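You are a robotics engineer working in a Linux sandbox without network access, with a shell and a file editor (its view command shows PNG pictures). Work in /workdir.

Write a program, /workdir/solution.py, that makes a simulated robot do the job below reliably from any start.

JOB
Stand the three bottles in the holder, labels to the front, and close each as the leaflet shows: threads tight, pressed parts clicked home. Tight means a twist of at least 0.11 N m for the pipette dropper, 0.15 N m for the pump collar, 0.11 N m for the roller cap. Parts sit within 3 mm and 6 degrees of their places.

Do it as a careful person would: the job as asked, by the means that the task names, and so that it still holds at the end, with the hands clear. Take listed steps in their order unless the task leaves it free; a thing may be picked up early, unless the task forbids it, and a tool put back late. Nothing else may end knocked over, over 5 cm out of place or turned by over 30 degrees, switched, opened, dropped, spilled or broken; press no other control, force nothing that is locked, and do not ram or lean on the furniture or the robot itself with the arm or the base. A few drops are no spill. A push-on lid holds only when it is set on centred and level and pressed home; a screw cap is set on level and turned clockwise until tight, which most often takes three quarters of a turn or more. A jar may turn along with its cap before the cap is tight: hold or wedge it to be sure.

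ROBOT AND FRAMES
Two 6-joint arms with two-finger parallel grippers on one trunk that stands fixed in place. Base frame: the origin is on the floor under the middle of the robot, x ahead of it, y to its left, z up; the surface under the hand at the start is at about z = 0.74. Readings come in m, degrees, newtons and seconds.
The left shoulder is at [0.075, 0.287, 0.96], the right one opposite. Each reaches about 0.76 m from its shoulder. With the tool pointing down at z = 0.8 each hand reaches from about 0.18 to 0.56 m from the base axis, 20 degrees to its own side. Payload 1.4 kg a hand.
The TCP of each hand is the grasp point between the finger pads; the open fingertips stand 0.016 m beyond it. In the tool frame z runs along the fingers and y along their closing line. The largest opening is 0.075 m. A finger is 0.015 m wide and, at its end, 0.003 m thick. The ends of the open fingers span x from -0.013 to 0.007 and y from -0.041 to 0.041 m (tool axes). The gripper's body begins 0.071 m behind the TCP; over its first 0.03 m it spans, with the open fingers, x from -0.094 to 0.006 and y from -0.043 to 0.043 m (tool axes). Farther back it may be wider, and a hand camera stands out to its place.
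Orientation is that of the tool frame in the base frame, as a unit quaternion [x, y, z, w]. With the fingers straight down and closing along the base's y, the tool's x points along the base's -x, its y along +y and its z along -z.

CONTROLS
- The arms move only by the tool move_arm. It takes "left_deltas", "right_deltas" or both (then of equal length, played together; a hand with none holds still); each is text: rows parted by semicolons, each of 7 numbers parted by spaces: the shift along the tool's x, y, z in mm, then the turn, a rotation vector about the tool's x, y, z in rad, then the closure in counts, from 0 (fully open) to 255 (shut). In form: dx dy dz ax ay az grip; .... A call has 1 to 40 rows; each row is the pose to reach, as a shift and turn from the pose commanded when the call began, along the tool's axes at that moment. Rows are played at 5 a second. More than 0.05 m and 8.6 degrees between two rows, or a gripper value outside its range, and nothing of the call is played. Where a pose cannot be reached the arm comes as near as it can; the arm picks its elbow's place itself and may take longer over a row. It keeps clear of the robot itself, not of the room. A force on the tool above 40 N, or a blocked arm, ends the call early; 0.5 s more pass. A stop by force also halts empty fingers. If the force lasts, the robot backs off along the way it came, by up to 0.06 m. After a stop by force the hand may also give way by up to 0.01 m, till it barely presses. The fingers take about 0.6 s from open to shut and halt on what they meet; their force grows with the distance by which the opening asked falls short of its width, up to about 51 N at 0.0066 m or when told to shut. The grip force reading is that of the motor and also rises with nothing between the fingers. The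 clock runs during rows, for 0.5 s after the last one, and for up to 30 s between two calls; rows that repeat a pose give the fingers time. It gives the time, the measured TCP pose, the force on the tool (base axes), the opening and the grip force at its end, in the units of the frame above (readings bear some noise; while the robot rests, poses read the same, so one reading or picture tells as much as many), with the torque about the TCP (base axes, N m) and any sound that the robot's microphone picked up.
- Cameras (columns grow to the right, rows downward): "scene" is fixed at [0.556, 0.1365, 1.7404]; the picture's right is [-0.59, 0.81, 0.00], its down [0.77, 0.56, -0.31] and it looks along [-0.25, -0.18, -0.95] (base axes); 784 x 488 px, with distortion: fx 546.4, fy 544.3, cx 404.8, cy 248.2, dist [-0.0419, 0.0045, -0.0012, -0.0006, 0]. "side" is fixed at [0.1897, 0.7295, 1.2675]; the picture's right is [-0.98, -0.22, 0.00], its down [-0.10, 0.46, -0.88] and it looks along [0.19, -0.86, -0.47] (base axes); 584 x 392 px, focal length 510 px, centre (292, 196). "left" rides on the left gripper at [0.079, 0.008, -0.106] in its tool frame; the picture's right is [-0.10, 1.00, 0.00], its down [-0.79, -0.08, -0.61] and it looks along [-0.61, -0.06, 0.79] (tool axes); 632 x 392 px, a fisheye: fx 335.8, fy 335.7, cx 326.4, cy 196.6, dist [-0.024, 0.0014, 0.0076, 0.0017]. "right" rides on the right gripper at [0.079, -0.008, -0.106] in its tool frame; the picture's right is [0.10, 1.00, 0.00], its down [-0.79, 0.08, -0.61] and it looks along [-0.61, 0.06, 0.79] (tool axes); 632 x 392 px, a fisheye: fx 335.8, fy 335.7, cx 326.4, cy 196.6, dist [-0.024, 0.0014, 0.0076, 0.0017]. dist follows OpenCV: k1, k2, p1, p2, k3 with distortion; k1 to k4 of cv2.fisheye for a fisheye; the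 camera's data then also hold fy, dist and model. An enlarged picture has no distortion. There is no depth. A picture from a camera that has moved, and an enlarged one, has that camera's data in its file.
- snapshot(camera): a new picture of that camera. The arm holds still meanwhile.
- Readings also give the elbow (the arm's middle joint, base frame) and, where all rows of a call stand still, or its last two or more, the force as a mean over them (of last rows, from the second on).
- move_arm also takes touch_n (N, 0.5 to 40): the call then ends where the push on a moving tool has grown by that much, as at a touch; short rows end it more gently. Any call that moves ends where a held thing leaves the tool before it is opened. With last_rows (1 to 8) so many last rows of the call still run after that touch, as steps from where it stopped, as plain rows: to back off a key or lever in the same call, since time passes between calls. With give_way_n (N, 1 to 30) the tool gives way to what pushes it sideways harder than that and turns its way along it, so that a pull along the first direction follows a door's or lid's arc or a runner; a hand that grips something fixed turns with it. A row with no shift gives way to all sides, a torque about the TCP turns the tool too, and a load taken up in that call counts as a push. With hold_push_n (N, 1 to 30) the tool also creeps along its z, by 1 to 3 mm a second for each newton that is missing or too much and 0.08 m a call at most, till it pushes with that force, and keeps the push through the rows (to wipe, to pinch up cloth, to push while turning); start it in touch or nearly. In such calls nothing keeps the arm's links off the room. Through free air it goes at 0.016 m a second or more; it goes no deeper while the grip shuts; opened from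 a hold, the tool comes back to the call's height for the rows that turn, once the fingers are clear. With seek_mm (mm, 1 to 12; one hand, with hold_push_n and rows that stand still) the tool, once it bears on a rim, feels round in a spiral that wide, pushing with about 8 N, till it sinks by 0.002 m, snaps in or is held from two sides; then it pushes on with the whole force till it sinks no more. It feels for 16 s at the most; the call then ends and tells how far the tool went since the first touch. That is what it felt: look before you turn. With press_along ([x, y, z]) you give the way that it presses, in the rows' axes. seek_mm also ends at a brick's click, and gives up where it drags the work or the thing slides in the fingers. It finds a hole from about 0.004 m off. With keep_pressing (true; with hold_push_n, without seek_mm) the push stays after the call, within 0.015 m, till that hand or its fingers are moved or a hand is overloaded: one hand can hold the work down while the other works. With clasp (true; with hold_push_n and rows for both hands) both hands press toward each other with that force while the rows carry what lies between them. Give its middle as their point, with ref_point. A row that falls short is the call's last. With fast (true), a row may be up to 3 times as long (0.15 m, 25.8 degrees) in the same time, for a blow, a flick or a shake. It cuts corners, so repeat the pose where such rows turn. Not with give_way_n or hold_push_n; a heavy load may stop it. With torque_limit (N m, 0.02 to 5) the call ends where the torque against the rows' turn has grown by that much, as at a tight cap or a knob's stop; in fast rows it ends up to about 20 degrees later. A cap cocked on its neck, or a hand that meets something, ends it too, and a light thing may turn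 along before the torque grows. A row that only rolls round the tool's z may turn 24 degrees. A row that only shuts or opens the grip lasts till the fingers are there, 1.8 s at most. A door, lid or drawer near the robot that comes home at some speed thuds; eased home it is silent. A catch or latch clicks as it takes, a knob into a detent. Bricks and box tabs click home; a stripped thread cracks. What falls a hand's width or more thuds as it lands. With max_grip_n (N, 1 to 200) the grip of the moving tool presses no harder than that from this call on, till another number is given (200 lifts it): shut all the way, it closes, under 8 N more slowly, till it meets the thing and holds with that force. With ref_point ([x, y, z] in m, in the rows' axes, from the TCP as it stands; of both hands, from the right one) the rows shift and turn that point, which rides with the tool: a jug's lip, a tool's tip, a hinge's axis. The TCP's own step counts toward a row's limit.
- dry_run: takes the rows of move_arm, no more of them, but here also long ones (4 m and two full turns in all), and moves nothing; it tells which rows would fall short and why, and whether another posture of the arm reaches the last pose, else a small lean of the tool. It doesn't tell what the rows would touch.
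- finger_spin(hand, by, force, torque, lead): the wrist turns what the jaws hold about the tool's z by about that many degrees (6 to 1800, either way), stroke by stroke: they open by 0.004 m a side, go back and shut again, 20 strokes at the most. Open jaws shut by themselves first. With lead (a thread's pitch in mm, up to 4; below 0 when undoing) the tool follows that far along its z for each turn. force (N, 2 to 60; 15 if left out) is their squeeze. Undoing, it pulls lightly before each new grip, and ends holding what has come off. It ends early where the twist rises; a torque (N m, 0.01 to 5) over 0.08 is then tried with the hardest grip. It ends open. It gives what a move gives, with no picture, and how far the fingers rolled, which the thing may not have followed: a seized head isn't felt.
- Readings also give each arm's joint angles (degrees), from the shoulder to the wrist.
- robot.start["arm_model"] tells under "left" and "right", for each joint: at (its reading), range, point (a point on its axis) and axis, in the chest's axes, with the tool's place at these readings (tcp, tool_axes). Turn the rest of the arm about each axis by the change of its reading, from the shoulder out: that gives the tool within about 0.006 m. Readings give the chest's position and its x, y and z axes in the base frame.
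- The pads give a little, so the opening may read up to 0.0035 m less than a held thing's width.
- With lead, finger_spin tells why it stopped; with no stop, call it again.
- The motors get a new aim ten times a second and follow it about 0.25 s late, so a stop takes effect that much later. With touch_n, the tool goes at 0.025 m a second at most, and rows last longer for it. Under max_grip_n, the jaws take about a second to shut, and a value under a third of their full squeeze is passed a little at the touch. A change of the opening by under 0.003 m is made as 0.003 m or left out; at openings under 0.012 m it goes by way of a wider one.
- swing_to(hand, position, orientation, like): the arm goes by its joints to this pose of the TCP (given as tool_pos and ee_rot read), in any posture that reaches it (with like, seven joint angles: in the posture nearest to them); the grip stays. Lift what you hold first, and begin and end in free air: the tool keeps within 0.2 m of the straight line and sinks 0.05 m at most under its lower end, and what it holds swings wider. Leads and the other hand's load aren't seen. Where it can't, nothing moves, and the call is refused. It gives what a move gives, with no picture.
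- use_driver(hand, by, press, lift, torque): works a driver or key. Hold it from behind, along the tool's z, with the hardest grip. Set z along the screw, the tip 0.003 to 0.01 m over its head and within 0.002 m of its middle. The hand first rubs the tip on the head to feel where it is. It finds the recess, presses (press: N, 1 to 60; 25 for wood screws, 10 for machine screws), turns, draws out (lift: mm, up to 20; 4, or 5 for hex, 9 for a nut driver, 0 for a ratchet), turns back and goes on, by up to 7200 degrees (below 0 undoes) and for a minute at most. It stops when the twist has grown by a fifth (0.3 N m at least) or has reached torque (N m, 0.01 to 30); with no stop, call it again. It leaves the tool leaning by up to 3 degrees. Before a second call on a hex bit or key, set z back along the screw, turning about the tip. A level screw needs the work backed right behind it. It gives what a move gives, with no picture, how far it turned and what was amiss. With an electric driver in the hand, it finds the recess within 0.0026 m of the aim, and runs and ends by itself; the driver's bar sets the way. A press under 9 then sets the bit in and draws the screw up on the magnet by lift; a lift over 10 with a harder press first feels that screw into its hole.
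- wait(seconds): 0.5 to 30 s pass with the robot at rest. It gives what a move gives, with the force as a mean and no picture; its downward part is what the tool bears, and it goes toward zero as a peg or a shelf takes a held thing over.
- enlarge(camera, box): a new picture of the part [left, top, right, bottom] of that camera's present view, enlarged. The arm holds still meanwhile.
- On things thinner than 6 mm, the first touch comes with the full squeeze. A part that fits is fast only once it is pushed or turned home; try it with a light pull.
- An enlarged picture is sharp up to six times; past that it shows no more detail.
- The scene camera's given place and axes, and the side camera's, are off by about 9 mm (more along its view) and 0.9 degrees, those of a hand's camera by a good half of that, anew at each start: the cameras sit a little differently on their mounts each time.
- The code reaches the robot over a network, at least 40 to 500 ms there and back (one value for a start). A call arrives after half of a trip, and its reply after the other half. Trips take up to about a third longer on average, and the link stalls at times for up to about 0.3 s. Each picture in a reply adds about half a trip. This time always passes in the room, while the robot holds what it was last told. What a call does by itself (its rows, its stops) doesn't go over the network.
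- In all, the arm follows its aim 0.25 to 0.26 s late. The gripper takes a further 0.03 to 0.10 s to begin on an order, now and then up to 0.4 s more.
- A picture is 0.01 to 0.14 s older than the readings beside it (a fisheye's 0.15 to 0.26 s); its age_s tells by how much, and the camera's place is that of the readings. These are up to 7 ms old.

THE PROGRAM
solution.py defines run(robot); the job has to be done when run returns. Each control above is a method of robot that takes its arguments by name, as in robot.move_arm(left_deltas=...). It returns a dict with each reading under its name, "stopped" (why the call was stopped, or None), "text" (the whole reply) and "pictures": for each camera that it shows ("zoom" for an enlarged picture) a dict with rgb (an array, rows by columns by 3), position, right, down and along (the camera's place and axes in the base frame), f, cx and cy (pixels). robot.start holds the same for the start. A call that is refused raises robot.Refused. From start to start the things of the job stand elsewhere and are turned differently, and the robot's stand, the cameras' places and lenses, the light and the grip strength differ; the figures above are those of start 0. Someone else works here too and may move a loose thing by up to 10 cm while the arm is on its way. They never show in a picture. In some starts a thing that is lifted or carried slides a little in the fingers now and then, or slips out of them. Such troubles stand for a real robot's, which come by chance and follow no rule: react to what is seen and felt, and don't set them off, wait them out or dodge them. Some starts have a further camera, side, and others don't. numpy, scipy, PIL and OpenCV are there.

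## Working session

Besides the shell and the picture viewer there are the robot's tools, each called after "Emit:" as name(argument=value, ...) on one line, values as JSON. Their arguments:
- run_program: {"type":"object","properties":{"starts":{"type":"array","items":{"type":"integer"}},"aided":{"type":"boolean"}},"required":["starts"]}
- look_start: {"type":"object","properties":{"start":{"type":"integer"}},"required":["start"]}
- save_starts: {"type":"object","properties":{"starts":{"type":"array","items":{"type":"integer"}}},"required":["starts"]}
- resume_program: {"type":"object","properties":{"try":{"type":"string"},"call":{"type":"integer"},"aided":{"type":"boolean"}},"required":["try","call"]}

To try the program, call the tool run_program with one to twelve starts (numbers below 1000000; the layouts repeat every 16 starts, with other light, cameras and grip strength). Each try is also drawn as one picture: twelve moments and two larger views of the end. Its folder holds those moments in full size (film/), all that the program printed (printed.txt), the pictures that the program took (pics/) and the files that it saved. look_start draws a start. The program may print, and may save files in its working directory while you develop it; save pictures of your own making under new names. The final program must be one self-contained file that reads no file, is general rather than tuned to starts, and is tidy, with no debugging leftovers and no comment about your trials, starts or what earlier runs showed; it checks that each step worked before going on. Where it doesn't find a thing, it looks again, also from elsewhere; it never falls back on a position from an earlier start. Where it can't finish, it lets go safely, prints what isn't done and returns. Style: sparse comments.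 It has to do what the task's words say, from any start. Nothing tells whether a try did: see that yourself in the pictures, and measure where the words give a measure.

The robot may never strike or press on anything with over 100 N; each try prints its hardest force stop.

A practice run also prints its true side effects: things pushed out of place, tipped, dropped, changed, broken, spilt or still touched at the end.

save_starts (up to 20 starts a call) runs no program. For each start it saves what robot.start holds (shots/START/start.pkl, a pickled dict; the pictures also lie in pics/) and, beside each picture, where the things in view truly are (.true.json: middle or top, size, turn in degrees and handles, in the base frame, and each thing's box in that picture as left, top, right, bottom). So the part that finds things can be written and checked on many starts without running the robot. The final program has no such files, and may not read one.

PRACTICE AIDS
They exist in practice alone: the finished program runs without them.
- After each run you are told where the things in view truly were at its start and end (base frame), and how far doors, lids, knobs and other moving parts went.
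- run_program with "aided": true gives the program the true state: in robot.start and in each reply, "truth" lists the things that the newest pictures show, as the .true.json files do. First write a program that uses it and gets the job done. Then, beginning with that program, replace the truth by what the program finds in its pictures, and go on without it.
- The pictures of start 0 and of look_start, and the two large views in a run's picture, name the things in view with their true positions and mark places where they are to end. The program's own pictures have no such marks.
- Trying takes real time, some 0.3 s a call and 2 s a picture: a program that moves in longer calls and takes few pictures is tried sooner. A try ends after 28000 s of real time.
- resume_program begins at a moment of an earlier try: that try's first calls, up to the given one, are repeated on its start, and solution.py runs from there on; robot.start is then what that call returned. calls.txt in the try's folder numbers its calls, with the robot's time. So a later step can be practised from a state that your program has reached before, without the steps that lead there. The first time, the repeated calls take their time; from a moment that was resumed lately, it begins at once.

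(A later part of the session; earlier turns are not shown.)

View /workdir/v/a.png

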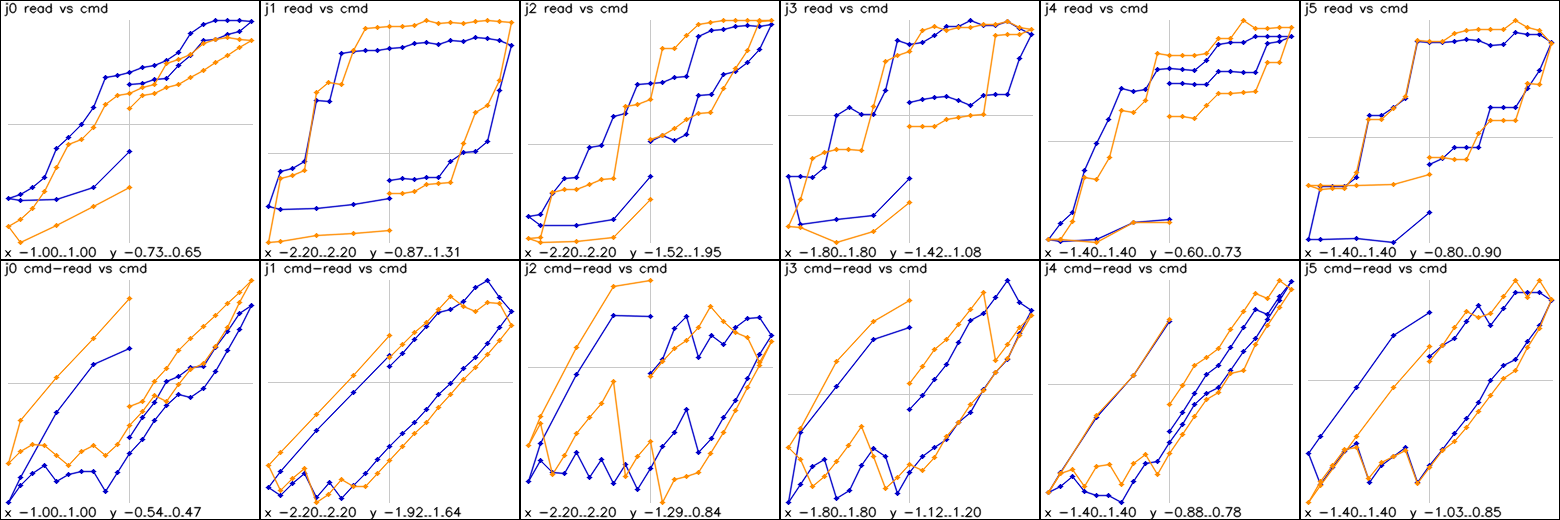

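```bash
cd /workdir; ls; wc -l src/* tools/* exp/*.py; ls runs
```

```text
exp
pics
runs
shots
solution.py
src
start0
tools
v
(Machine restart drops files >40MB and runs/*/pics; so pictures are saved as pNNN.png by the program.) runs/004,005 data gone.
Finger (tool frame): tip z=16, front edge x=+6, tip flat x -6..5, back edge 45deg, inner faces diverge 2.3deg toward base, thick 2.5 tip/6.5 at z-11/21 at z-50.
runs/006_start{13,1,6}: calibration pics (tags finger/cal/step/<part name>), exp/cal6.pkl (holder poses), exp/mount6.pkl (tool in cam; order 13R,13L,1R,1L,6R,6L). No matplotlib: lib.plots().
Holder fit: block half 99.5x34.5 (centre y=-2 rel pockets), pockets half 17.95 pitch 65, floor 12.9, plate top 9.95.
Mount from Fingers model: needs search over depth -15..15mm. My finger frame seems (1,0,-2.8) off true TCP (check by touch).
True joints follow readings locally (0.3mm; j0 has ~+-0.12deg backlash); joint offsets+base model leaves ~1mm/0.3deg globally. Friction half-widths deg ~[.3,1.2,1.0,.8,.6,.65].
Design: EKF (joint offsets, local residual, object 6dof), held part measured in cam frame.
  161 src/a_base.py
  157 src/b_shapes.py
  179 src/c_vision.py
   11 tools/build.py
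   82 tools/lib.py
   36 exp/common.py
   20 exp/e2.py
   39 exp/e3.py
   32 exp/e4.py
   14 exp/e5.py
  731 total
002_start3
003_start0
004_start1
005_start0
005_start13
006_start1
006_start13
006_start6
007_start17
007_start22
008_start22
```

```bash
cd /workdir; cat src/a_base.py src/b_shapes.py
```

```text
"""Stands three show bottles in their holder and closes them as the leaflet shows."""
import cv2
import numpy as np
from scipy import ndimage
from scipy.optimize import least_squares
from scipy.spatial.transform import Rotation
import pickle, time, os  #D

# Lengths are in millimetres and angles in radians; poses are 4x4 matrices.
DEG = np.pi / 180
UP = np.array([0.0, 0.0, 1.0])
TABLE = 740.0
FINGERS_DOWN = np.diag([-1.0, 1.0, -1.0])

DBG = dict(text=[], pics=[], reads=[], calls=0, npic=0, draw=[])  #D
def dbg(*a):  #D
    np.set_printoptions(precision=2, suppress=True, linewidth=200)  #D
    with open('log.txt', 'a') as f: print('[%d]' % DBG['calls'], *[('%.3f' % x if isinstance(x, (float, np.floating)) else x) for x in a], file=f)  #D
def dump(kind, x):  #D
    with open('log.pkl', 'ab') as f: pickle.dump((kind, DBG['calls'], x), f)  #D


class Failed(Exception):
    pass


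# ---------------------------------------------------------------- geometry

def rot(v):
    return cv2.Rodrigues(np.asarray(v, float).reshape(3, 1))[0]


def rotvec(R):
    return Rotation.from_matrix(R[:3, :3]).as_rotvec()


def rot_z(a):
    return rot([0, 0, a])


def pose(p=(0, 0, 0), R=None):
    T = np.eye(4)
    T[:3, 3] = p
    if R is not None:
        T[:3, :3] = R
    return T


def inv(T):
    return pose(-T[:3, :3].T @ T[:3, 3], T[:3, :3].T)


def apply(T, P):
    return np.asarray(P, float) @ T[:3, :3].T + T[:3, 3]


def shifted(T, d):
    return pose(T[:3, 3] + d, T[:3, :3])


def raised(T, h):
    return shifted(T, h * UP)


def turned(T, v, about):
    R = rot(v)
    return pose(about - R @ about, R) @ T


def between(A, B, s):
    v = rotvec(B[:3, :3] @ A[:3, :3].T)
    return pose(A[:3, 3] + s * (B[:3, 3] - A[:3, 3]), rot(s * v) @ A[:3, :3])


def norm(v):
    return float(np.linalg.norm(v))


def unit(v):
    v = np.asarray(v, float)
    return v / np.maximum(np.linalg.norm(v, axis=-1, keepdims=True), 1e-12)


def wrap(a):
    return (a + np.pi) % (2 * np.pi) - np.pi


def bearing(v):
    return float(np.arctan2(v[1], v[0]))


def tool_pose(p, heading, lean=0.0):
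    """Fingers down, the camera looking along heading; lean swings the fingertips that way."""
    return pose(p, rot_z(heading) @ rot([0, -lean, 0]) @ FINGERS_DOWN)


# ---------------------------------------------------------------- kinematics

class Chain:
    """One arm: base yaw, three pitch joints, wrist yaw and roll, with the same signs for both arms."""

    def __init__(self, model, chest):
        live = [i for i, a in enumerate(model["axis"]) if any(a)]
        self.live = live
        self.zero = np.array([0, 0, 90, 90, 90, 0]) * DEG
        at = np.array(model["at"])[live] * DEG
        self.points = (np.array(model["point"])[live] + chest) * 1000
        self.axes = unit(np.array(model["axis"])[live])
        self.rest = pose((np.array(model["tcp"]) + chest) * 1000, np.array(model["tool_axes"]).T)
        rest, self.points, axes = self.frames(self.zero - at)
        self.rest = pose(rest[:3, 3], FINGERS_DOWN)
        self.sign = np.sign(axes.sum(1))
        self.axes = np.abs(np.round(axes))
        ends = (np.array(model["range"])[live] * DEG - self.zero[:, None]) * self.sign[:, None]
        self.low, self.high = ends.min(1), ends.max(1)
        self.base = self.points[0]

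    def joints(self, reading):
        return (np.array(reading)[self.live] * DEG - self.zero) * self.sign

    def frames(self, q):
        T, points, axes = np.eye(4), [], []
        for p, a, angle in zip(self.points, self.axes, q):
            points.append(apply(T, p))
            axes.append(T[:3, :3] @ a)
            R = rot(a * angle)
            T = T @ pose(p - R @ p, R)
        return T @ self.rest, np.array(points), np.array(axes)

    def fk(self, q):
        return self.frames(q)[0]

    def jacobian(self, q):
        T, points, axes = self.frames(q)
        return np.vstack([np.cross(axes, T[:3, 3] - points).T, axes.T])

    def ik(self, T):
        P = self.points
        wrist0 = np.array([P[5, 0], P[5, 1], P[4, 2]])
        wrist = apply(T @ inv(self.rest), wrist0) - P[0]
        yaw = bearing(wrist)
        R = rot_z(-yaw) @ T[:3, :3] @ FINGERS_DOWN
        pitch, side = np.arctan2(R[0, 2], R[2, 2]), -np.arcsin(np.clip(R[1, 2], -1, 1))
        roll = np.arctan2(R[1, 0], R[1, 1])
        d = rot_z(-yaw) @ wrist + P[0] - rot([0, pitch, 0]) @ (wrist0 - P[3]) - P[1]
        upper, fore = P[2] - P[1], P[3] - P[2]
        a, b = norm(upper), norm(fore)
        c = (d[0] ** 2 + d[2] ** 2 - a * a - b * b) / (2 * a * b)
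        if abs(c) > 1:
            return None
        bend = np.arccos(c)
        shoulder = np.arctan2(d[0], d[2]) - np.arctan2(b * np.sin(bend), a + b * c)
        elbow = bend - np.arctan2(fore[0], fore[2])
        return np.array([yaw, shoulder, elbow, pitch - shoulder - elbow, side, roll])

    def margin(self, T):
        """How far the pose is from the joints' ends and from a stretched elbow."""
        q = self.ik(T)
        if q is None:
            return -np.pi
        return float(min((q - self.low).min(), (self.high - q).min(), q[2] + 62 * DEG))
# ---------------------------------------------------------------- solids
# A solid gives the points and tangents of the edges that an eye may see, and tells what lies in it.

def line_points(a, b, step, trim=0.0):
    a, b = np.asarray(a, float), np.asarray(b, float)
    length = norm(b - a)
    n = max(1, int(round(length / step)))
    s = trim + (np.arange(n) + 0.5) / n * (length - 2 * trim)
    t = (b - a) / length
    return a + s[:, None] * t, np.tile(t, (n, 1))


def stacked(pieces):
    pieces = list(pieces) or [(np.zeros((0, 3)), np.zeros((0, 3)))]
    return np.vstack([p for p, _ in pieces]), np.vstack([t for _, t in pieces])


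class Lathe:
    """A solid of revolution. Its outline is (r, z) pairs, anticlockwise; a third entry marks a smooth corner."""

    def __init__(self, *outline):
        self.rz = np.array([p[:2] for p in outline], float)
        self.smooth = [len(p) > 2 for p in outline]
        d = np.roll(self.rz, -1, 0) - self.rz
        self.normals = unit(np.c_[d[:, 1], -d[:, 0]])
        self.foot = self.rz[:, 1].min() - 1
        cells = np.round((self.rz - [0, self.foot]) * 10).astype(np.int32)
        grid = np.zeros(cells.max(0)[::-1] + 10, np.uint8)
        cv2.fillPoly(grid, [cells], 1)
        self.grid = cv2.erode(grid, np.ones((5, 5), np.uint8)) > 0

    def inside(self, P):
        i = np.clip((P[..., 2] - self.foot) * 10 + 0.5, 0, self.grid.shape[0] - 1).astype(int)
        j = np.clip(np.hypot(P[..., 0], P[..., 1]) * 10 + 0.5, 0, self.grid.shape[1] - 1).astype(int)
        return self.grid[i, j]

    def edges(self, eye, step):
        out, away, toward = [], norm(eye[:2]) + 1e-9, bearing(eye)
        for i, (r, z) in enumerate(self.rz):
            if r > 0:
                n = max(10, int(2 * np.pi * r / step))
                a = toward + (np.arange(n) + 0.5) * 2 * np.pi / n
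                if self.smooth[i]:
                    facing = [nr * (away * np.cos(a - toward) - r) + nz * (eye[2] - z)
                              for nr, nz in (self.normals[i - 1], self.normals[i])]
                    a = a[facing[0] * facing[1] < 0]
                out.append((np.c_[r * np.cos(a), r * np.sin(a), z + 0 * a], np.c_[-np.sin(a), np.cos(a), 0 * a]))
            nr, nz = self.normals[i]
            r2, z2 = self.rz[(i + 1) % len(self.rz)]
            c = (nr * r - nz * (eye[2] - z)) / (nr * away) if nr > 0.1 else 2
            if abs(c) < 1 and np.hypot(r2 - r, z2 - z) > 0.5 * step:
                for a in toward + np.arccos(c) * np.array([-1, 1]):
                    out.append(line_points([r * np.cos(a), r * np.sin(a), z],
                                           [r2 * np.cos(a), r2 * np.sin(a), z2], step))
        return stacked(out)

    def hull(self):
        a = np.arange(12) * np.pi / 6
        return np.vstack([np.c_[r * np.cos(a), r * np.sin(a), z + 0 * a] for r, z in self.rz])


class Box:
    """A box; with rounded edges only its outline is seen."""

    def __init__(self, low, high, radius=0.0):
        self.middle = (np.array(low, float) + high) / 2
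        self.half = np.array(high, float) - self.middle - radius
        self.radius = radius

    def depth(self, P):
        d = np.abs(P - self.middle) - self.half
        if not self.radius:
            return -d.max(-1)
        return self.radius - np.linalg.norm(np.maximum(d, 0), axis=-1)

    def inside(self, P):
        return self.depth(P) > 0.1

    def edges(self, eye, step):
        out, axes = [], np.eye(3)
        for k in np.flatnonzero(self.half > 0.5):
            i, j = (k + 1) % 3, (k + 2) % 3
            for si, sj in ((1, 1), (1, -1), (-1, 1), (-1, -1)):
                if (si < 0 and not self.half[i]) or (sj < 0 and not self.half[j]):
                    continue
                p = self.middle + si * self.half[i] * axes[i] + sj * self.half[j] * axes[j]
                if self.radius:
                    v = eye - p
                    turn = np.arccos(min(1.0, self.radius / np.hypot(v[i], v[j])))
                    a = wrap(np.arctan2(sj * v[j], si * v[i]) + np.array([-turn, turn]))
                    a = a[(a >= 0) & (a <= np.pi / 2)]
                    if not len(a):
                        continue
                    p = p + self.radius * (si * np.cos(a[0]) * axes[i] + sj * np.sin(a[0]) * axes[j])
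                out.append(line_points(p - self.half[k] * axes[k], p + self.half[k] * axes[k], step, 0.4))
        return stacked(out)

    def hull(self):
        signs = np.array([[x, y, z] for x in (-1, 1) for y in (-1, 1) for z in (-1, 1)])
        return self.middle + signs * (self.half + self.radius)


class Union:
    """Solids, each at a pose of its own if one is given, less some box-shaped hollows."""

    def __init__(self, *members, hollows=()):
        self.members = [m if isinstance(m, tuple) else (m, np.eye(4)) for m in members]
        self.hollows = hollows

    def inside(self, P):
        hit = np.zeros(P.shape[:-1], bool)
        for solid, T in self.members:
            hit |= solid.inside(apply(inv(T), P))
        for hollow in self.hollows:
            hit &= hollow.depth(P) < -0.1
        return hit

    def edges(self, eye, step):
        out = [hollow.edges(eye, step) for hollow in self.hollows]
        for solid, T in self.members:
            P, t = solid.edges(apply(inv(T), eye), step)
            out.append((apply(T, P), t @ T[:3, :3].T))
        return stacked(out)

    def hull(self):
        return np.vstack([apply(T, solid.hull()) for solid, T in self.members])


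class Fingers:
    """Both fingers in the tool's frame, at an opening."""

    # Corners of one finger, with y counted from its tip's inner face.
    OUTER = np.array([[6.0, 3.05, 14.0], [6.0, 7.67, -11.8], [6.0, 23.56, -50.0]])
    BACK = np.array([[-13.2, -0.1, 6.0], [-46.2, 1.92, -30.0]])
    TIP = np.array([[6.0, 0.0, 15.5], [6.0, 2.5, 15.5]])

    def __init__(self, width):
        self.width = width

    def inside(self, P, margin=0.0):
        x, y, z = P[..., 0], np.abs(P[..., 1]) - self.width / 2, P[..., 2]
        outer = np.interp(z, self.OUTER[::-1, 2], self.OUTER[::-1, 1])
        inner = np.interp(z, self.BACK[::-1, 2], self.BACK[::-1, 1])
        back = np.interp(z, [-55, -30, 16], [-94, -48, -6])
        m = margin - 0.3
        finger = (y > inner - min(m, 0.1)) & (y < outer + m) & (x > back - 1.4 * m) & (z < self.TIP[0, 2] + m)
        body = (z < -60 + m) & (x > -94 - m) & (np.abs(P[..., 1]) < np.maximum(43, self.width / 2 + 22) + m)
        return (finger | body) & (x < self.OUTER[0, 0] + m)

    def edges(self, eye, step):
        lines = [self.OUTER[:2], self.OUTER[1:], self.BACK, self.TIP]
        gap = np.array([0, self.width / 2, 0])
        return stacked(line_points((a + gap) * [1, s, 1], (b + gap) * [1, s, 1], step * share, trim)
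                       for (a, b), share, trim in zip(lines, (1, 1.5, 2, 0.15), (2, 3, 2, 0.7)) for s in (-1, 1))

    def hull(self):
        return Box([-94, -60, -70], [6, 60, 16]).hull()
```

```bash
cd /workdir; cat src/c_vision.py tools/lib.py tools/build.py exp/common.py
```

```text
# ---------------------------------------------------------------- seeing

RAY_STEPS = np.cumsum(0.4 * 1.075 ** np.arange(48))


class Fit:
    """A pose in the camera's frame, what the picture tells of it, and the share of its edges that were found."""

    def __init__(self, T, info, support, count):
        self.T, self.info, self.support, self.count = T, info, support, count


def twist(T):
    return np.r_[T[:3, 3], rotvec(T)]


def from_twist(x):
    return pose(x[:3], rot(x[3:]))


def spread(xy, z, tilt, yaw):
    """A prior on a pose, in its own frame: millimetres and degrees."""
    return np.diag(1 / np.array([xy, xy, z, tilt * DEG, tilt * DEG, yaw * DEG]) ** 2)


class View:
    """An undistorted picture. Poses that its methods take are in the camera's frame."""

    def __init__(self, picture):
        self.rgb = np.asarray(picture["rgb"], np.float32)
        self.f = float(picture["f"])
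        self.centre = np.array([picture["cx"], picture["cy"]], float) - 0.5
        self.size = np.array(self.rgb.shape[1::-1])
        self.camera = camera_pose(picture)
        self.fingers = None
        self.maps = {}
        soft = cv2.GaussianBlur(self.rgb, (0, 0), 1.0)
        self.soft = soft
        self.gx = cv2.Sobel(soft, cv2.CV_32F, 1, 0, scale=0.125)
        self.gy = cv2.Sobel(soft, cv2.CV_32F, 0, 1, scale=0.125)
        slope = np.sqrt((self.gx ** 2 + self.gy ** 2).sum(2))
        self.grain = max(0.35, float(np.percentile(slope[::4, ::4], 40)))

    def project(self, P):
        return P[..., :2] / np.maximum(P[..., 2:], 1.0) * self.f + self.centre

    def rays(self, uv):
        uv = (np.asarray(uv, float) - self.centre) / self.f
        return np.concatenate([uv, np.ones_like(uv[..., :1])], -1)

    def on_level(self, uv, z):
        d = self.rays(uv) @ self.camera[:3, :3].T
        return self.camera[:3, 3] + d * (z - self.camera[2, 3]) / np.minimum(d[..., 2:], -1e-6)

    def shows(self, uv, border=4):
        return ((uv > border) & (uv < self.size - 1 - border)).all(-1)

    def sample(self, image, uv):
        uv = np.asarray(uv, np.float32)
        flat = uv.reshape(len(uv), -1, 2)
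        got = cv2.remap(image, flat[..., 0], flat[..., 1], cv2.INTER_LINEAR, borderMode=cv2.BORDER_REPLICATE)
        return got.reshape(uv.shape[:-1] + image.shape[2:])

    def hidden(self, P, blockers):
        hit = np.zeros(len(P), bool) if self.fingers is None else self.fingers.hide(P)
        for solid, T in blockers:
            ball = apply(T, solid.hull())
            middle = ball.mean(0)
            near = np.linalg.norm(np.cross(unit(P), middle), axis=1) < np.linalg.norm(ball - middle, axis=1).max()
            near &= ~hit
            path = P[near, None] - unit(P[near])[:, None] * RAY_STEPS[:, None]
            hit[near] = solid.inside(apply(inv(T), path)).any(1)
        return hit

    def visible_edges(self, solid, T, blockers=(), gap=5.0):
        P, t = solid.edges(inv(T)[:3, 3], gap * norm(T[:3, 3]) / self.f)
        Q = apply(T, P)
        keep = self.shows(self.project(Q)) & (Q[:, 2] > 20)
        keep &= np.linalg.norm(np.cross(unit(Q), t @ T[:3, :3].T), axis=1) > 0.25
        keep[keep] = ~self.hidden(Q[keep], [(solid, T), *blockers])
        return P[keep], t[keep]

    def outline(self, P, t, T):
        Q = apply(T, P)
        uv = self.project(Q)
        along = unit(self.project(Q + 0.05 * t @ T[:3, :3].T) - uv)
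        return Q, uv, np.c_[-along[:, 1], along[:, 0]]

    def nearest_edges(self, uv, n, reach):
        """Along each normal: the offset of the likeliest edge, and how clear that edge is."""
        s = np.arange(-reach - 1, reach + 1.01, 0.5)
        at = uv[:, None] + s[:, None] * n[:, None]
        side = np.c_[n[:, 1], -n[:, 0]][:, None]
        gx = sum(self.sample(self.gx, at + k * side) for k in (-1.5, 0, 1.5)) / 3
        gy = sum(self.sample(self.gy, at + k * side) for k in (-1.5, 0, 1.5)) / 3
        nx, ny = n[:, 0, None, None], n[:, 1, None, None]
        across = np.linalg.norm(gx * nx + gy * ny, axis=2)
        askew = np.linalg.norm(gy * nx - gx * ny, axis=2)
        a, b, c = across[:, :-4], across[:, 2:-2], across[:, 4:]
        peak = (b >= across[:, 1:-3]) & (b > across[:, 3:-1]) & (askew[:, 2:-2] < 0.5 * b)
        clear = np.where(peak, b ** 2 / (b ** 2 + (3 * self.grain) ** 2), 0)
        best = (clear * b ** 0.25 * np.exp(-0.7 * (s[2:-2] / reach) ** 2)).argmax(1)
        rows = np.arange(len(uv))
        a, b, c = a[rows, best], b[rows, best], c[rows, best]
        shift = np.clip(0.5 * (c - a) / np.maximum(2 * b - a - c, 1e-6), -0.6, 0.6)
        return s[2:-2][best] + shift, clear[rows, best]

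    def refine(self, solid, T, prior, mean=None, blockers=(), reach=6.0, gap=5.0):
        """Moves the solid until its edges lie on those of the picture."""
        mean = T if mean is None else mean
        info, support, P = np.zeros((6, 6)), 0.0, ()
        for k, r in enumerate(np.r_[np.geomspace(reach, 2.0, 6), 2.0]):
            if k % 3 == 0:
                P, t = self.visible_edges(solid, T, blockers, gap)
            if len(P) < 8:
                return Fit(T, np.zeros((6, 6)), 0.0, 0)
            Q, uv, n = self.outline(P, t, T)
            off, clear = self.nearest_edges(uv, n, r)
            g = np.c_[n, -(n * Q[:, :2]).sum(1) / Q[:, 2]] * self.f / Q[:, 2:] @ T[:3, :3]
            J = np.c_[g, np.cross(P, g)]
            pull, x = twist(inv(T) @ mean), np.zeros(6)
            for scale in (r / 2, r / 3, r / 4):
                w = clear / (1 + ((off - J @ x) / scale) ** 2) ** 2 * min(1.0, 40 / len(P)) / (0.15 * r) ** 2
                info = J.T @ (w[:, None] * J)
                x = np.linalg.solve(info + prior, J.T @ (w * off) + prior @ pull)
            T = T @ from_twist(x)
            support = float((clear * np.exp(-0.5 * ((off - J @ x) / 0.8) ** 2)).mean())
        self.last = (uv, n, off, clear)  #D
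        return Fit(T, info, support, len(P))

    def edge_maps(self, slack):
        """For each of twelve directions: how clear an edge lies within slack pixels."""
        if slack not in self.maps:
            xx, xy, yy = (self.gx ** 2).sum(2), (self.gx * self.gy).sum(2), (self.gy ** 2).sum(2)
            total = xx + yy + 1e-6
            clear = total / (total + (4 * self.grain) ** 2 + 0.5 * cv2.GaussianBlur(total, (0, 0), 2.5))
            disc = cv2.getStructuringElement(cv2.MORPH_ELLIPSE, (2 * slack + 1,) * 2)
            maps = []
            for a in np.arange(12) * np.pi / 12:
                c, s = np.float32(np.cos(a)), np.float32(np.sin(a))
                share = np.square(np.square(np.square((xx * c * c + 2 * xy * c * s + yy * s * s) / total)))
                m = cv2.GaussianBlur(cv2.dilate(clear * share, disc), (0, 0), 0.5 * slack + 0.3)
                m[[0, -1]] = m[:, [0, -1]] = 0.15
                maps.append(m)
            self.maps[slack] = np.array(maps)
        return self.maps[slack]

    def match(self, solid, T, shifts, slack, blockers=(), most=120):
        """How well the solid's edges agree with the picture for each of many shifts of it."""
        P, t = self.visible_edges(solid, T, blockers, 4.0)
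        if len(P) < 8:
            return np.zeros(len(shifts))
        some = np.unique(np.linspace(0, len(P) - 1, most).astype(int))
        Q, _, n = self.outline(P[some], t[some], T)
        which = np.round(np.arctan2(n[:, 1], n[:, 0]) * 12 / np.pi).astype(int) % 12
        uv = np.clip(self.project(Q + shifts[:, None]) + 0.5, 0, self.size - 1).astype(int)
        return self.edge_maps(slack)[which, uv[..., 1], uv[..., 0]].mean(1)

    def search(self, solid, T, prior, within, blockers=(), gap=5.0, tries=2):
        """Fits the solid at the places that match best, up to some millimetres across the view."""
        pixel = T[2, 3] / self.f
        slack = int(np.clip(round(within / pixel / 25), 1, 4))
        step = max(1.5 * slack * pixel, within / 25)
        g = np.arange(-int(within / step), int(within / step) + 1) * step
        ray = unit(T[:3, 3])
        a = unit(np.cross([0, 1, 0], ray))
        shifts = (g[:, None, None] * a + g[None, :, None] * np.cross(ray, a)).reshape(-1, 3)
        stiff = T[:3, :3] @ prior[:3, :3] @ T[:3, :3].T
        shifts = shifts - np.outer(shifts @ stiff @ ray / (ray @ stiff @ ray), ray)
        score = self.match(solid, T, shifts, slack, blockers).reshape(len(g), len(g))
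        tops = np.flatnonzero((score == ndimage.maximum_filter(score, 3)) & (score >= 0.85 * score.max()))
        tops = tops[np.argsort(-score.ravel()[tops])[:tries]]
        fits = [self.refine(solid, shifted(T, shifts[i]), prior, T, blockers, 4.0 + slack, gap) for i in tops]
        return max(fits, key=lambda fit: fit.support)


def camera_pose(picture):
    axes = np.array([picture["right"], picture["down"], picture["along"]], float).T
    return pose(np.array(picture["position"], float) * 1000, Rotation.from_matrix(axes).as_matrix())
import pickle,glob,sys,cv2,numpy as np
np.set_printoptions(precision=2,suppress=True,linewidth=200)
def rd(r):
    r=str(r)
    if '/' in r: return r
    a=r.split('.')
    return sorted(glob.glob('/workdir/runs/%03d_start%s'%(int(a[0]),a[1] if len(a)>1 else '*')))[0]
def load(r):
    o=[]
    with open(rd(r)+'/log.pkl','rb') as f:
        while 1:
            try:o.append(pickle.load(f))
            except EOFError:break
    return o
class Pic(dict):
    def __missing__(s,k):
        if k=='rgb': return cv2.imread(s['dir']+'/p%03d.png'%s['n'])[:,:,::-1].copy()
        raise KeyError(k)
def pics(r): return [Pic(x,dir=rd(r),call=c) for k,c,x in load(r) if k=='pic']
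def sheet(ims,cols,name,w=520,h=None,rgb=True):
    h=h or w;o=[]
    for i in ims:
        i=np.ascontiguousarray(i[:,:,::-1] if rgb else i);k=min(w/i.shape[1],h/i.shape[0])
        i=cv2.resize(i,(int(i.shape[1]*k),int(i.shape[0]*k)),interpolation=cv2.INTER_AREA if k<1 else cv2.INTER_CUBIC)
        c=np.zeros((h,w,3),np.uint8);c[:i.shape[0],:i.shape[1]]=i;o.append(c)
    while len(o)%cols: o.append(o[0]*0)
    cv2.imwrite('/workdir/v/'+name,np.vstack([np.hstack(o[i:i+cols]) for i in range(0,len(o),cols)]))
def src(*names,g=None):
    for n in names:
        f=glob.glob('/workdir/src/%s_*.py'%n)[0]
        exec(compile(open(f).read(),f,'exec'),g)
def draw(v,items,k=1,blockers=(),crop=None):
    im=np.clip(v.rgb,0,255).astype(np.uint8)
    im=cv2.resize(im,None,fx=k,fy=k,interpolation=cv2.INTER_CUBIC);allp=[]
    for s,T in items:
        P,t=v.visible_edges(s,T,[b for b in list(items)+list(blockers) if b[1] is not T])
        if len(P)==0: continue
        Q,uv,n=v.outline(P,t,T);off,cl=v.nearest_edges(uv,n,2.0)
        for u,o,c in zip((uv+.5)*k-.5,off,cl):
            cv2.circle(im,(int(round(u[0])),int(round(u[1]))),1,(0,255,0) if c>.5 and abs(o)<.8 else (255,0,0),-1);allp.append(u)
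    if crop is not None and allp:
        a=np.maximum(np.min(allp,0)-crop,0).astype(int);b=(np.max(allp,0)+crop).astype(int);im=im[a[1]:b[1],a[0]:b[0]]
    return im
def fitdims(G,make,x0,sig,obs,prior,rounds=3,reach=(4,3,2),gap=5,verbose=True):
    """obs: list of [view,T,mean,blockers]; refines dims and poses together (Schur complement)."""
    from scipy.spatial import cKDTree
    x=np.array(x0,float);x0=x.copy();sig=np.array(sig,float)
    for it in range(rounds*3):
        r=reach[min(it//3,len(reach)-1)];H=np.diag(1/sig**2);b=H@(x0-x);S=make(x);keep=[];res=[]
        Sd=[make(x+0.05*np.eye(len(x))[j]) for j in range(len(x))]
        for o in obs:
            v,T,mean,bl=o[:4];pr=o[4] if len(o)>4 else prior
            P,t=v.visible_edges(S,T,bl,gap)
            if len(P)<8: continue
            Q,uv,n=v.outline(P,t,T);off,cl=v.nearest_edges(uv,n,r)
            g=np.c_[n,-(n*Q[:,:2]).sum(1)/Q[:,2]]*v.f/Q[:,2:]@T[:3,:3];J=np.c_[g,np.cross(P,g)];D=[]
            for s in Sd:
                P2,t2=s.edges(G['inv'](T)[:3,3],gap*np.linalg.norm(T[:3,3])/v.f);d,i=cKDTree(np.c_[P2,t2*3]).query(np.c_[P,t*3])
                e=P2[i]-P;tm=G['unit'](t+t2[i]);e-=tm*(e*tm).sum(1)[:,None];e[np.linalg.norm(e,axis=1)>.12]=0
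                D.append((e*g).sum(1)/.05)
            D=np.array(D).T;w=cl/(1+(off/(r/3))**2)**2*min(1,60/len(P))/.3**2
            A=J.T@(w[:,None]*J)+pr;B=J.T@(w[:,None]*D);a=J.T@(w*off)+pr@G['twist'](G['inv'](T)@mean);Ai=np.linalg.inv(A)
            H+=D.T@(w[:,None]*D)-B.T@Ai@B;b+=D.T@(w*off)-B.T@Ai@a;keep.append((o,Ai,a,B));res.append((cl*np.exp(-.5*(off/.8)**2)).mean())
        dx=np.linalg.solve(H,b);x+=dx
        for o,Ai,a,B in keep:o[1]=o[1]@G['from_twist'](Ai@(a-B@dx))
    if verbose: print('dims',x,'\n  sd',np.sqrt(np.diag(np.linalg.inv(H))),'support',np.round(np.mean(res),3),np.round(np.min(res),3))
    return x
def plots(panels,cols,name,w=260,h=220):
    """panels: list of (title,[(x,y,style,colour index)])"""
    C=[(200,0,0),(0,140,255),(0,160,0),(0,0,220),(180,0,180),(120,120,0),(0,0,0),(130,130,130)];ims=[]
    for title,ser in panels:
        im=np.full((h,w,3),255,np.uint8);X=np.concatenate([s[0] for s in ser]);Y=np.concatenate([s[1] for s in ser])
        x0,x1,y0,y1=X.min(),X.max()+1e-6,Y.min(),Y.max()+1e-6
        f=lambda x,y:(int(8+(x-x0)/(x1-x0)*(w-16)),int(h-18-(y-y0)/(y1-y0)*(h-38)))
        cv2.line(im,f(x0,0),f(x1,0),(200,)*3);cv2.line(im,f(0,y0),f(0,y1),(200,)*3);cv2.rectangle(im,(0,0),(w-1,h-1),(0,0,0))
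        for x,y,st,c in ser:
            p=[f(a,b) for a,b in zip(x,y)]
            if '-' in st: cv2.polylines(im,[np.array(p)],False,C[c%8],1,cv2.LINE_AA)
            if 'o' in st:
                for q in p: cv2.circle(im,q,2,C[c%8],-1,cv2.LINE_AA)
        cv2.putText(im,title,(4,12),0,.42,(0,0,0),1,cv2.LINE_AA);cv2.putText(im,'x %.2f..%.2f  y %.2f..%.2f'%(x0,x1,y0,y1),(4,h-4),0,.42,(0,0,0),1,cv2.LINE_AA);ims.append(im)
    sheet(ims,cols,name,w,h,rgb=False)
import sys,re
# build.py [final] files...  -> solution.py
a=sys.argv[1:]
final=a[0]=='final'
if final: a=a[1:]
txt='\n\n'.join(open(f).read() for f in a)
if final:
    txt='\n'.join(l for l in txt.split('\n') if not l.rstrip().endswith('#D'))
    txt=re.sub(r'\n{4,}','\n\n\n',txt)
open('/workdir/solution.py','w').write(txt)
compile(txt,'solution.py','exec')
class XArm:
    def __init__(s,robot,side,model):
        s.robot=robot;s.side=side;s.chain=Chain(model[side],np.array([0,0,0.96]));s.r=robot.start;s.grip=0;s.cmd=s.read()
        sy=1 if side=='left' else -1
        s.mount=pose([79,8*sy,-106],Rotation.from_matrix(np.array([[-.1*sy,1,0],[-.79,-.08*sy,-.61],[-.61,-.06*sy,.79]]).T).as_matrix())
    def call(s,name,**k):
        DBG['calls']+=1
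        r=getattr(s.robot,name)(**k)
        if 'clock' in r and r['clock'] is not None:
            s.r=r;dump('read',(s.side,name,k,s.cmd,{k:v for k,v in r.items() if k!='pictures'}))
        if r['stopped']: dbg('STOP',r['stopped'])
        return r
    def read(s): return pose(np.array(s.r[s.side+'_tool_pos'])*1000,Rotation.from_quat(s.r[s.side+'_ee_rot']).as_matrix())
    def swing(s,T):
        s.cmd=T
        return s.call('swing_to',hand=s.side,position=list(T[:3,3]/1000),orientation=list(Rotation.from_matrix(T[:3,:3]).as_quat()))
    def play(s,Ts,grips=None,**k):
        I=inv(s.cmd);rows=[]
        for i,T in enumerate(Ts):
            if grips is not None: s.grip=grips[i]
            D=I@T;rows.append('%.3f %.3f %.3f %.6f %.6f %.6f %d'%(*D[:3,3],*rotvec(D),s.grip))
        s.cmd=Ts[-1]
        return s.call('move_arm',**{s.side+'_deltas':';'.join(rows)},**k)
    def go(s,T,step=25,hold=2,**k):
        n=int(max(1,np.ceil(norm(T[:3,3]-s.cmd[:3,3])/step),np.ceil(norm(rotvec(inv(s.cmd)@T))/(7*DEG))))
        return s.play([between(s.cmd,T,(i+1)/n) for i in range(n)]+[T]*hold,**k)
    def pic(s,tag,p=None,zoom=1,cam=None):
        if p is None: r=s.call('snapshot',camera=s.side);P=r['pictures'][s.side]
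        else:
            c=apply(inv(s.read()@s.mount),p);th=np.arctan2(norm(c[:2]),c[2])
            u=np.array([326.4,196.6])+335.8*th*(1-.024*th*th)*unit(c[:2])
            h=np.array([316,196])/zoom;u=np.clip(u,h,np.array([632,392])-h)
            r=s.call('enlarge',camera=s.side,box=[int(x) for x in(*(u-h),*(u+h))]);P=r['pictures']['zoom']
        DBG['npic']+=1
        P=dict(P);cv2.imwrite('p%03d.png'%DBG['npic'],P.pop('rgb')[:,:,::-1])
        dump('pic',dict(tag=tag,side=s.side,n=DBG['npic'],read=s.read(),cmd=s.cmd,r={k:v for k,v in s.r.items() if k not in('pictures','text','arm_model')},truth=r.get('truth'),**P))
```

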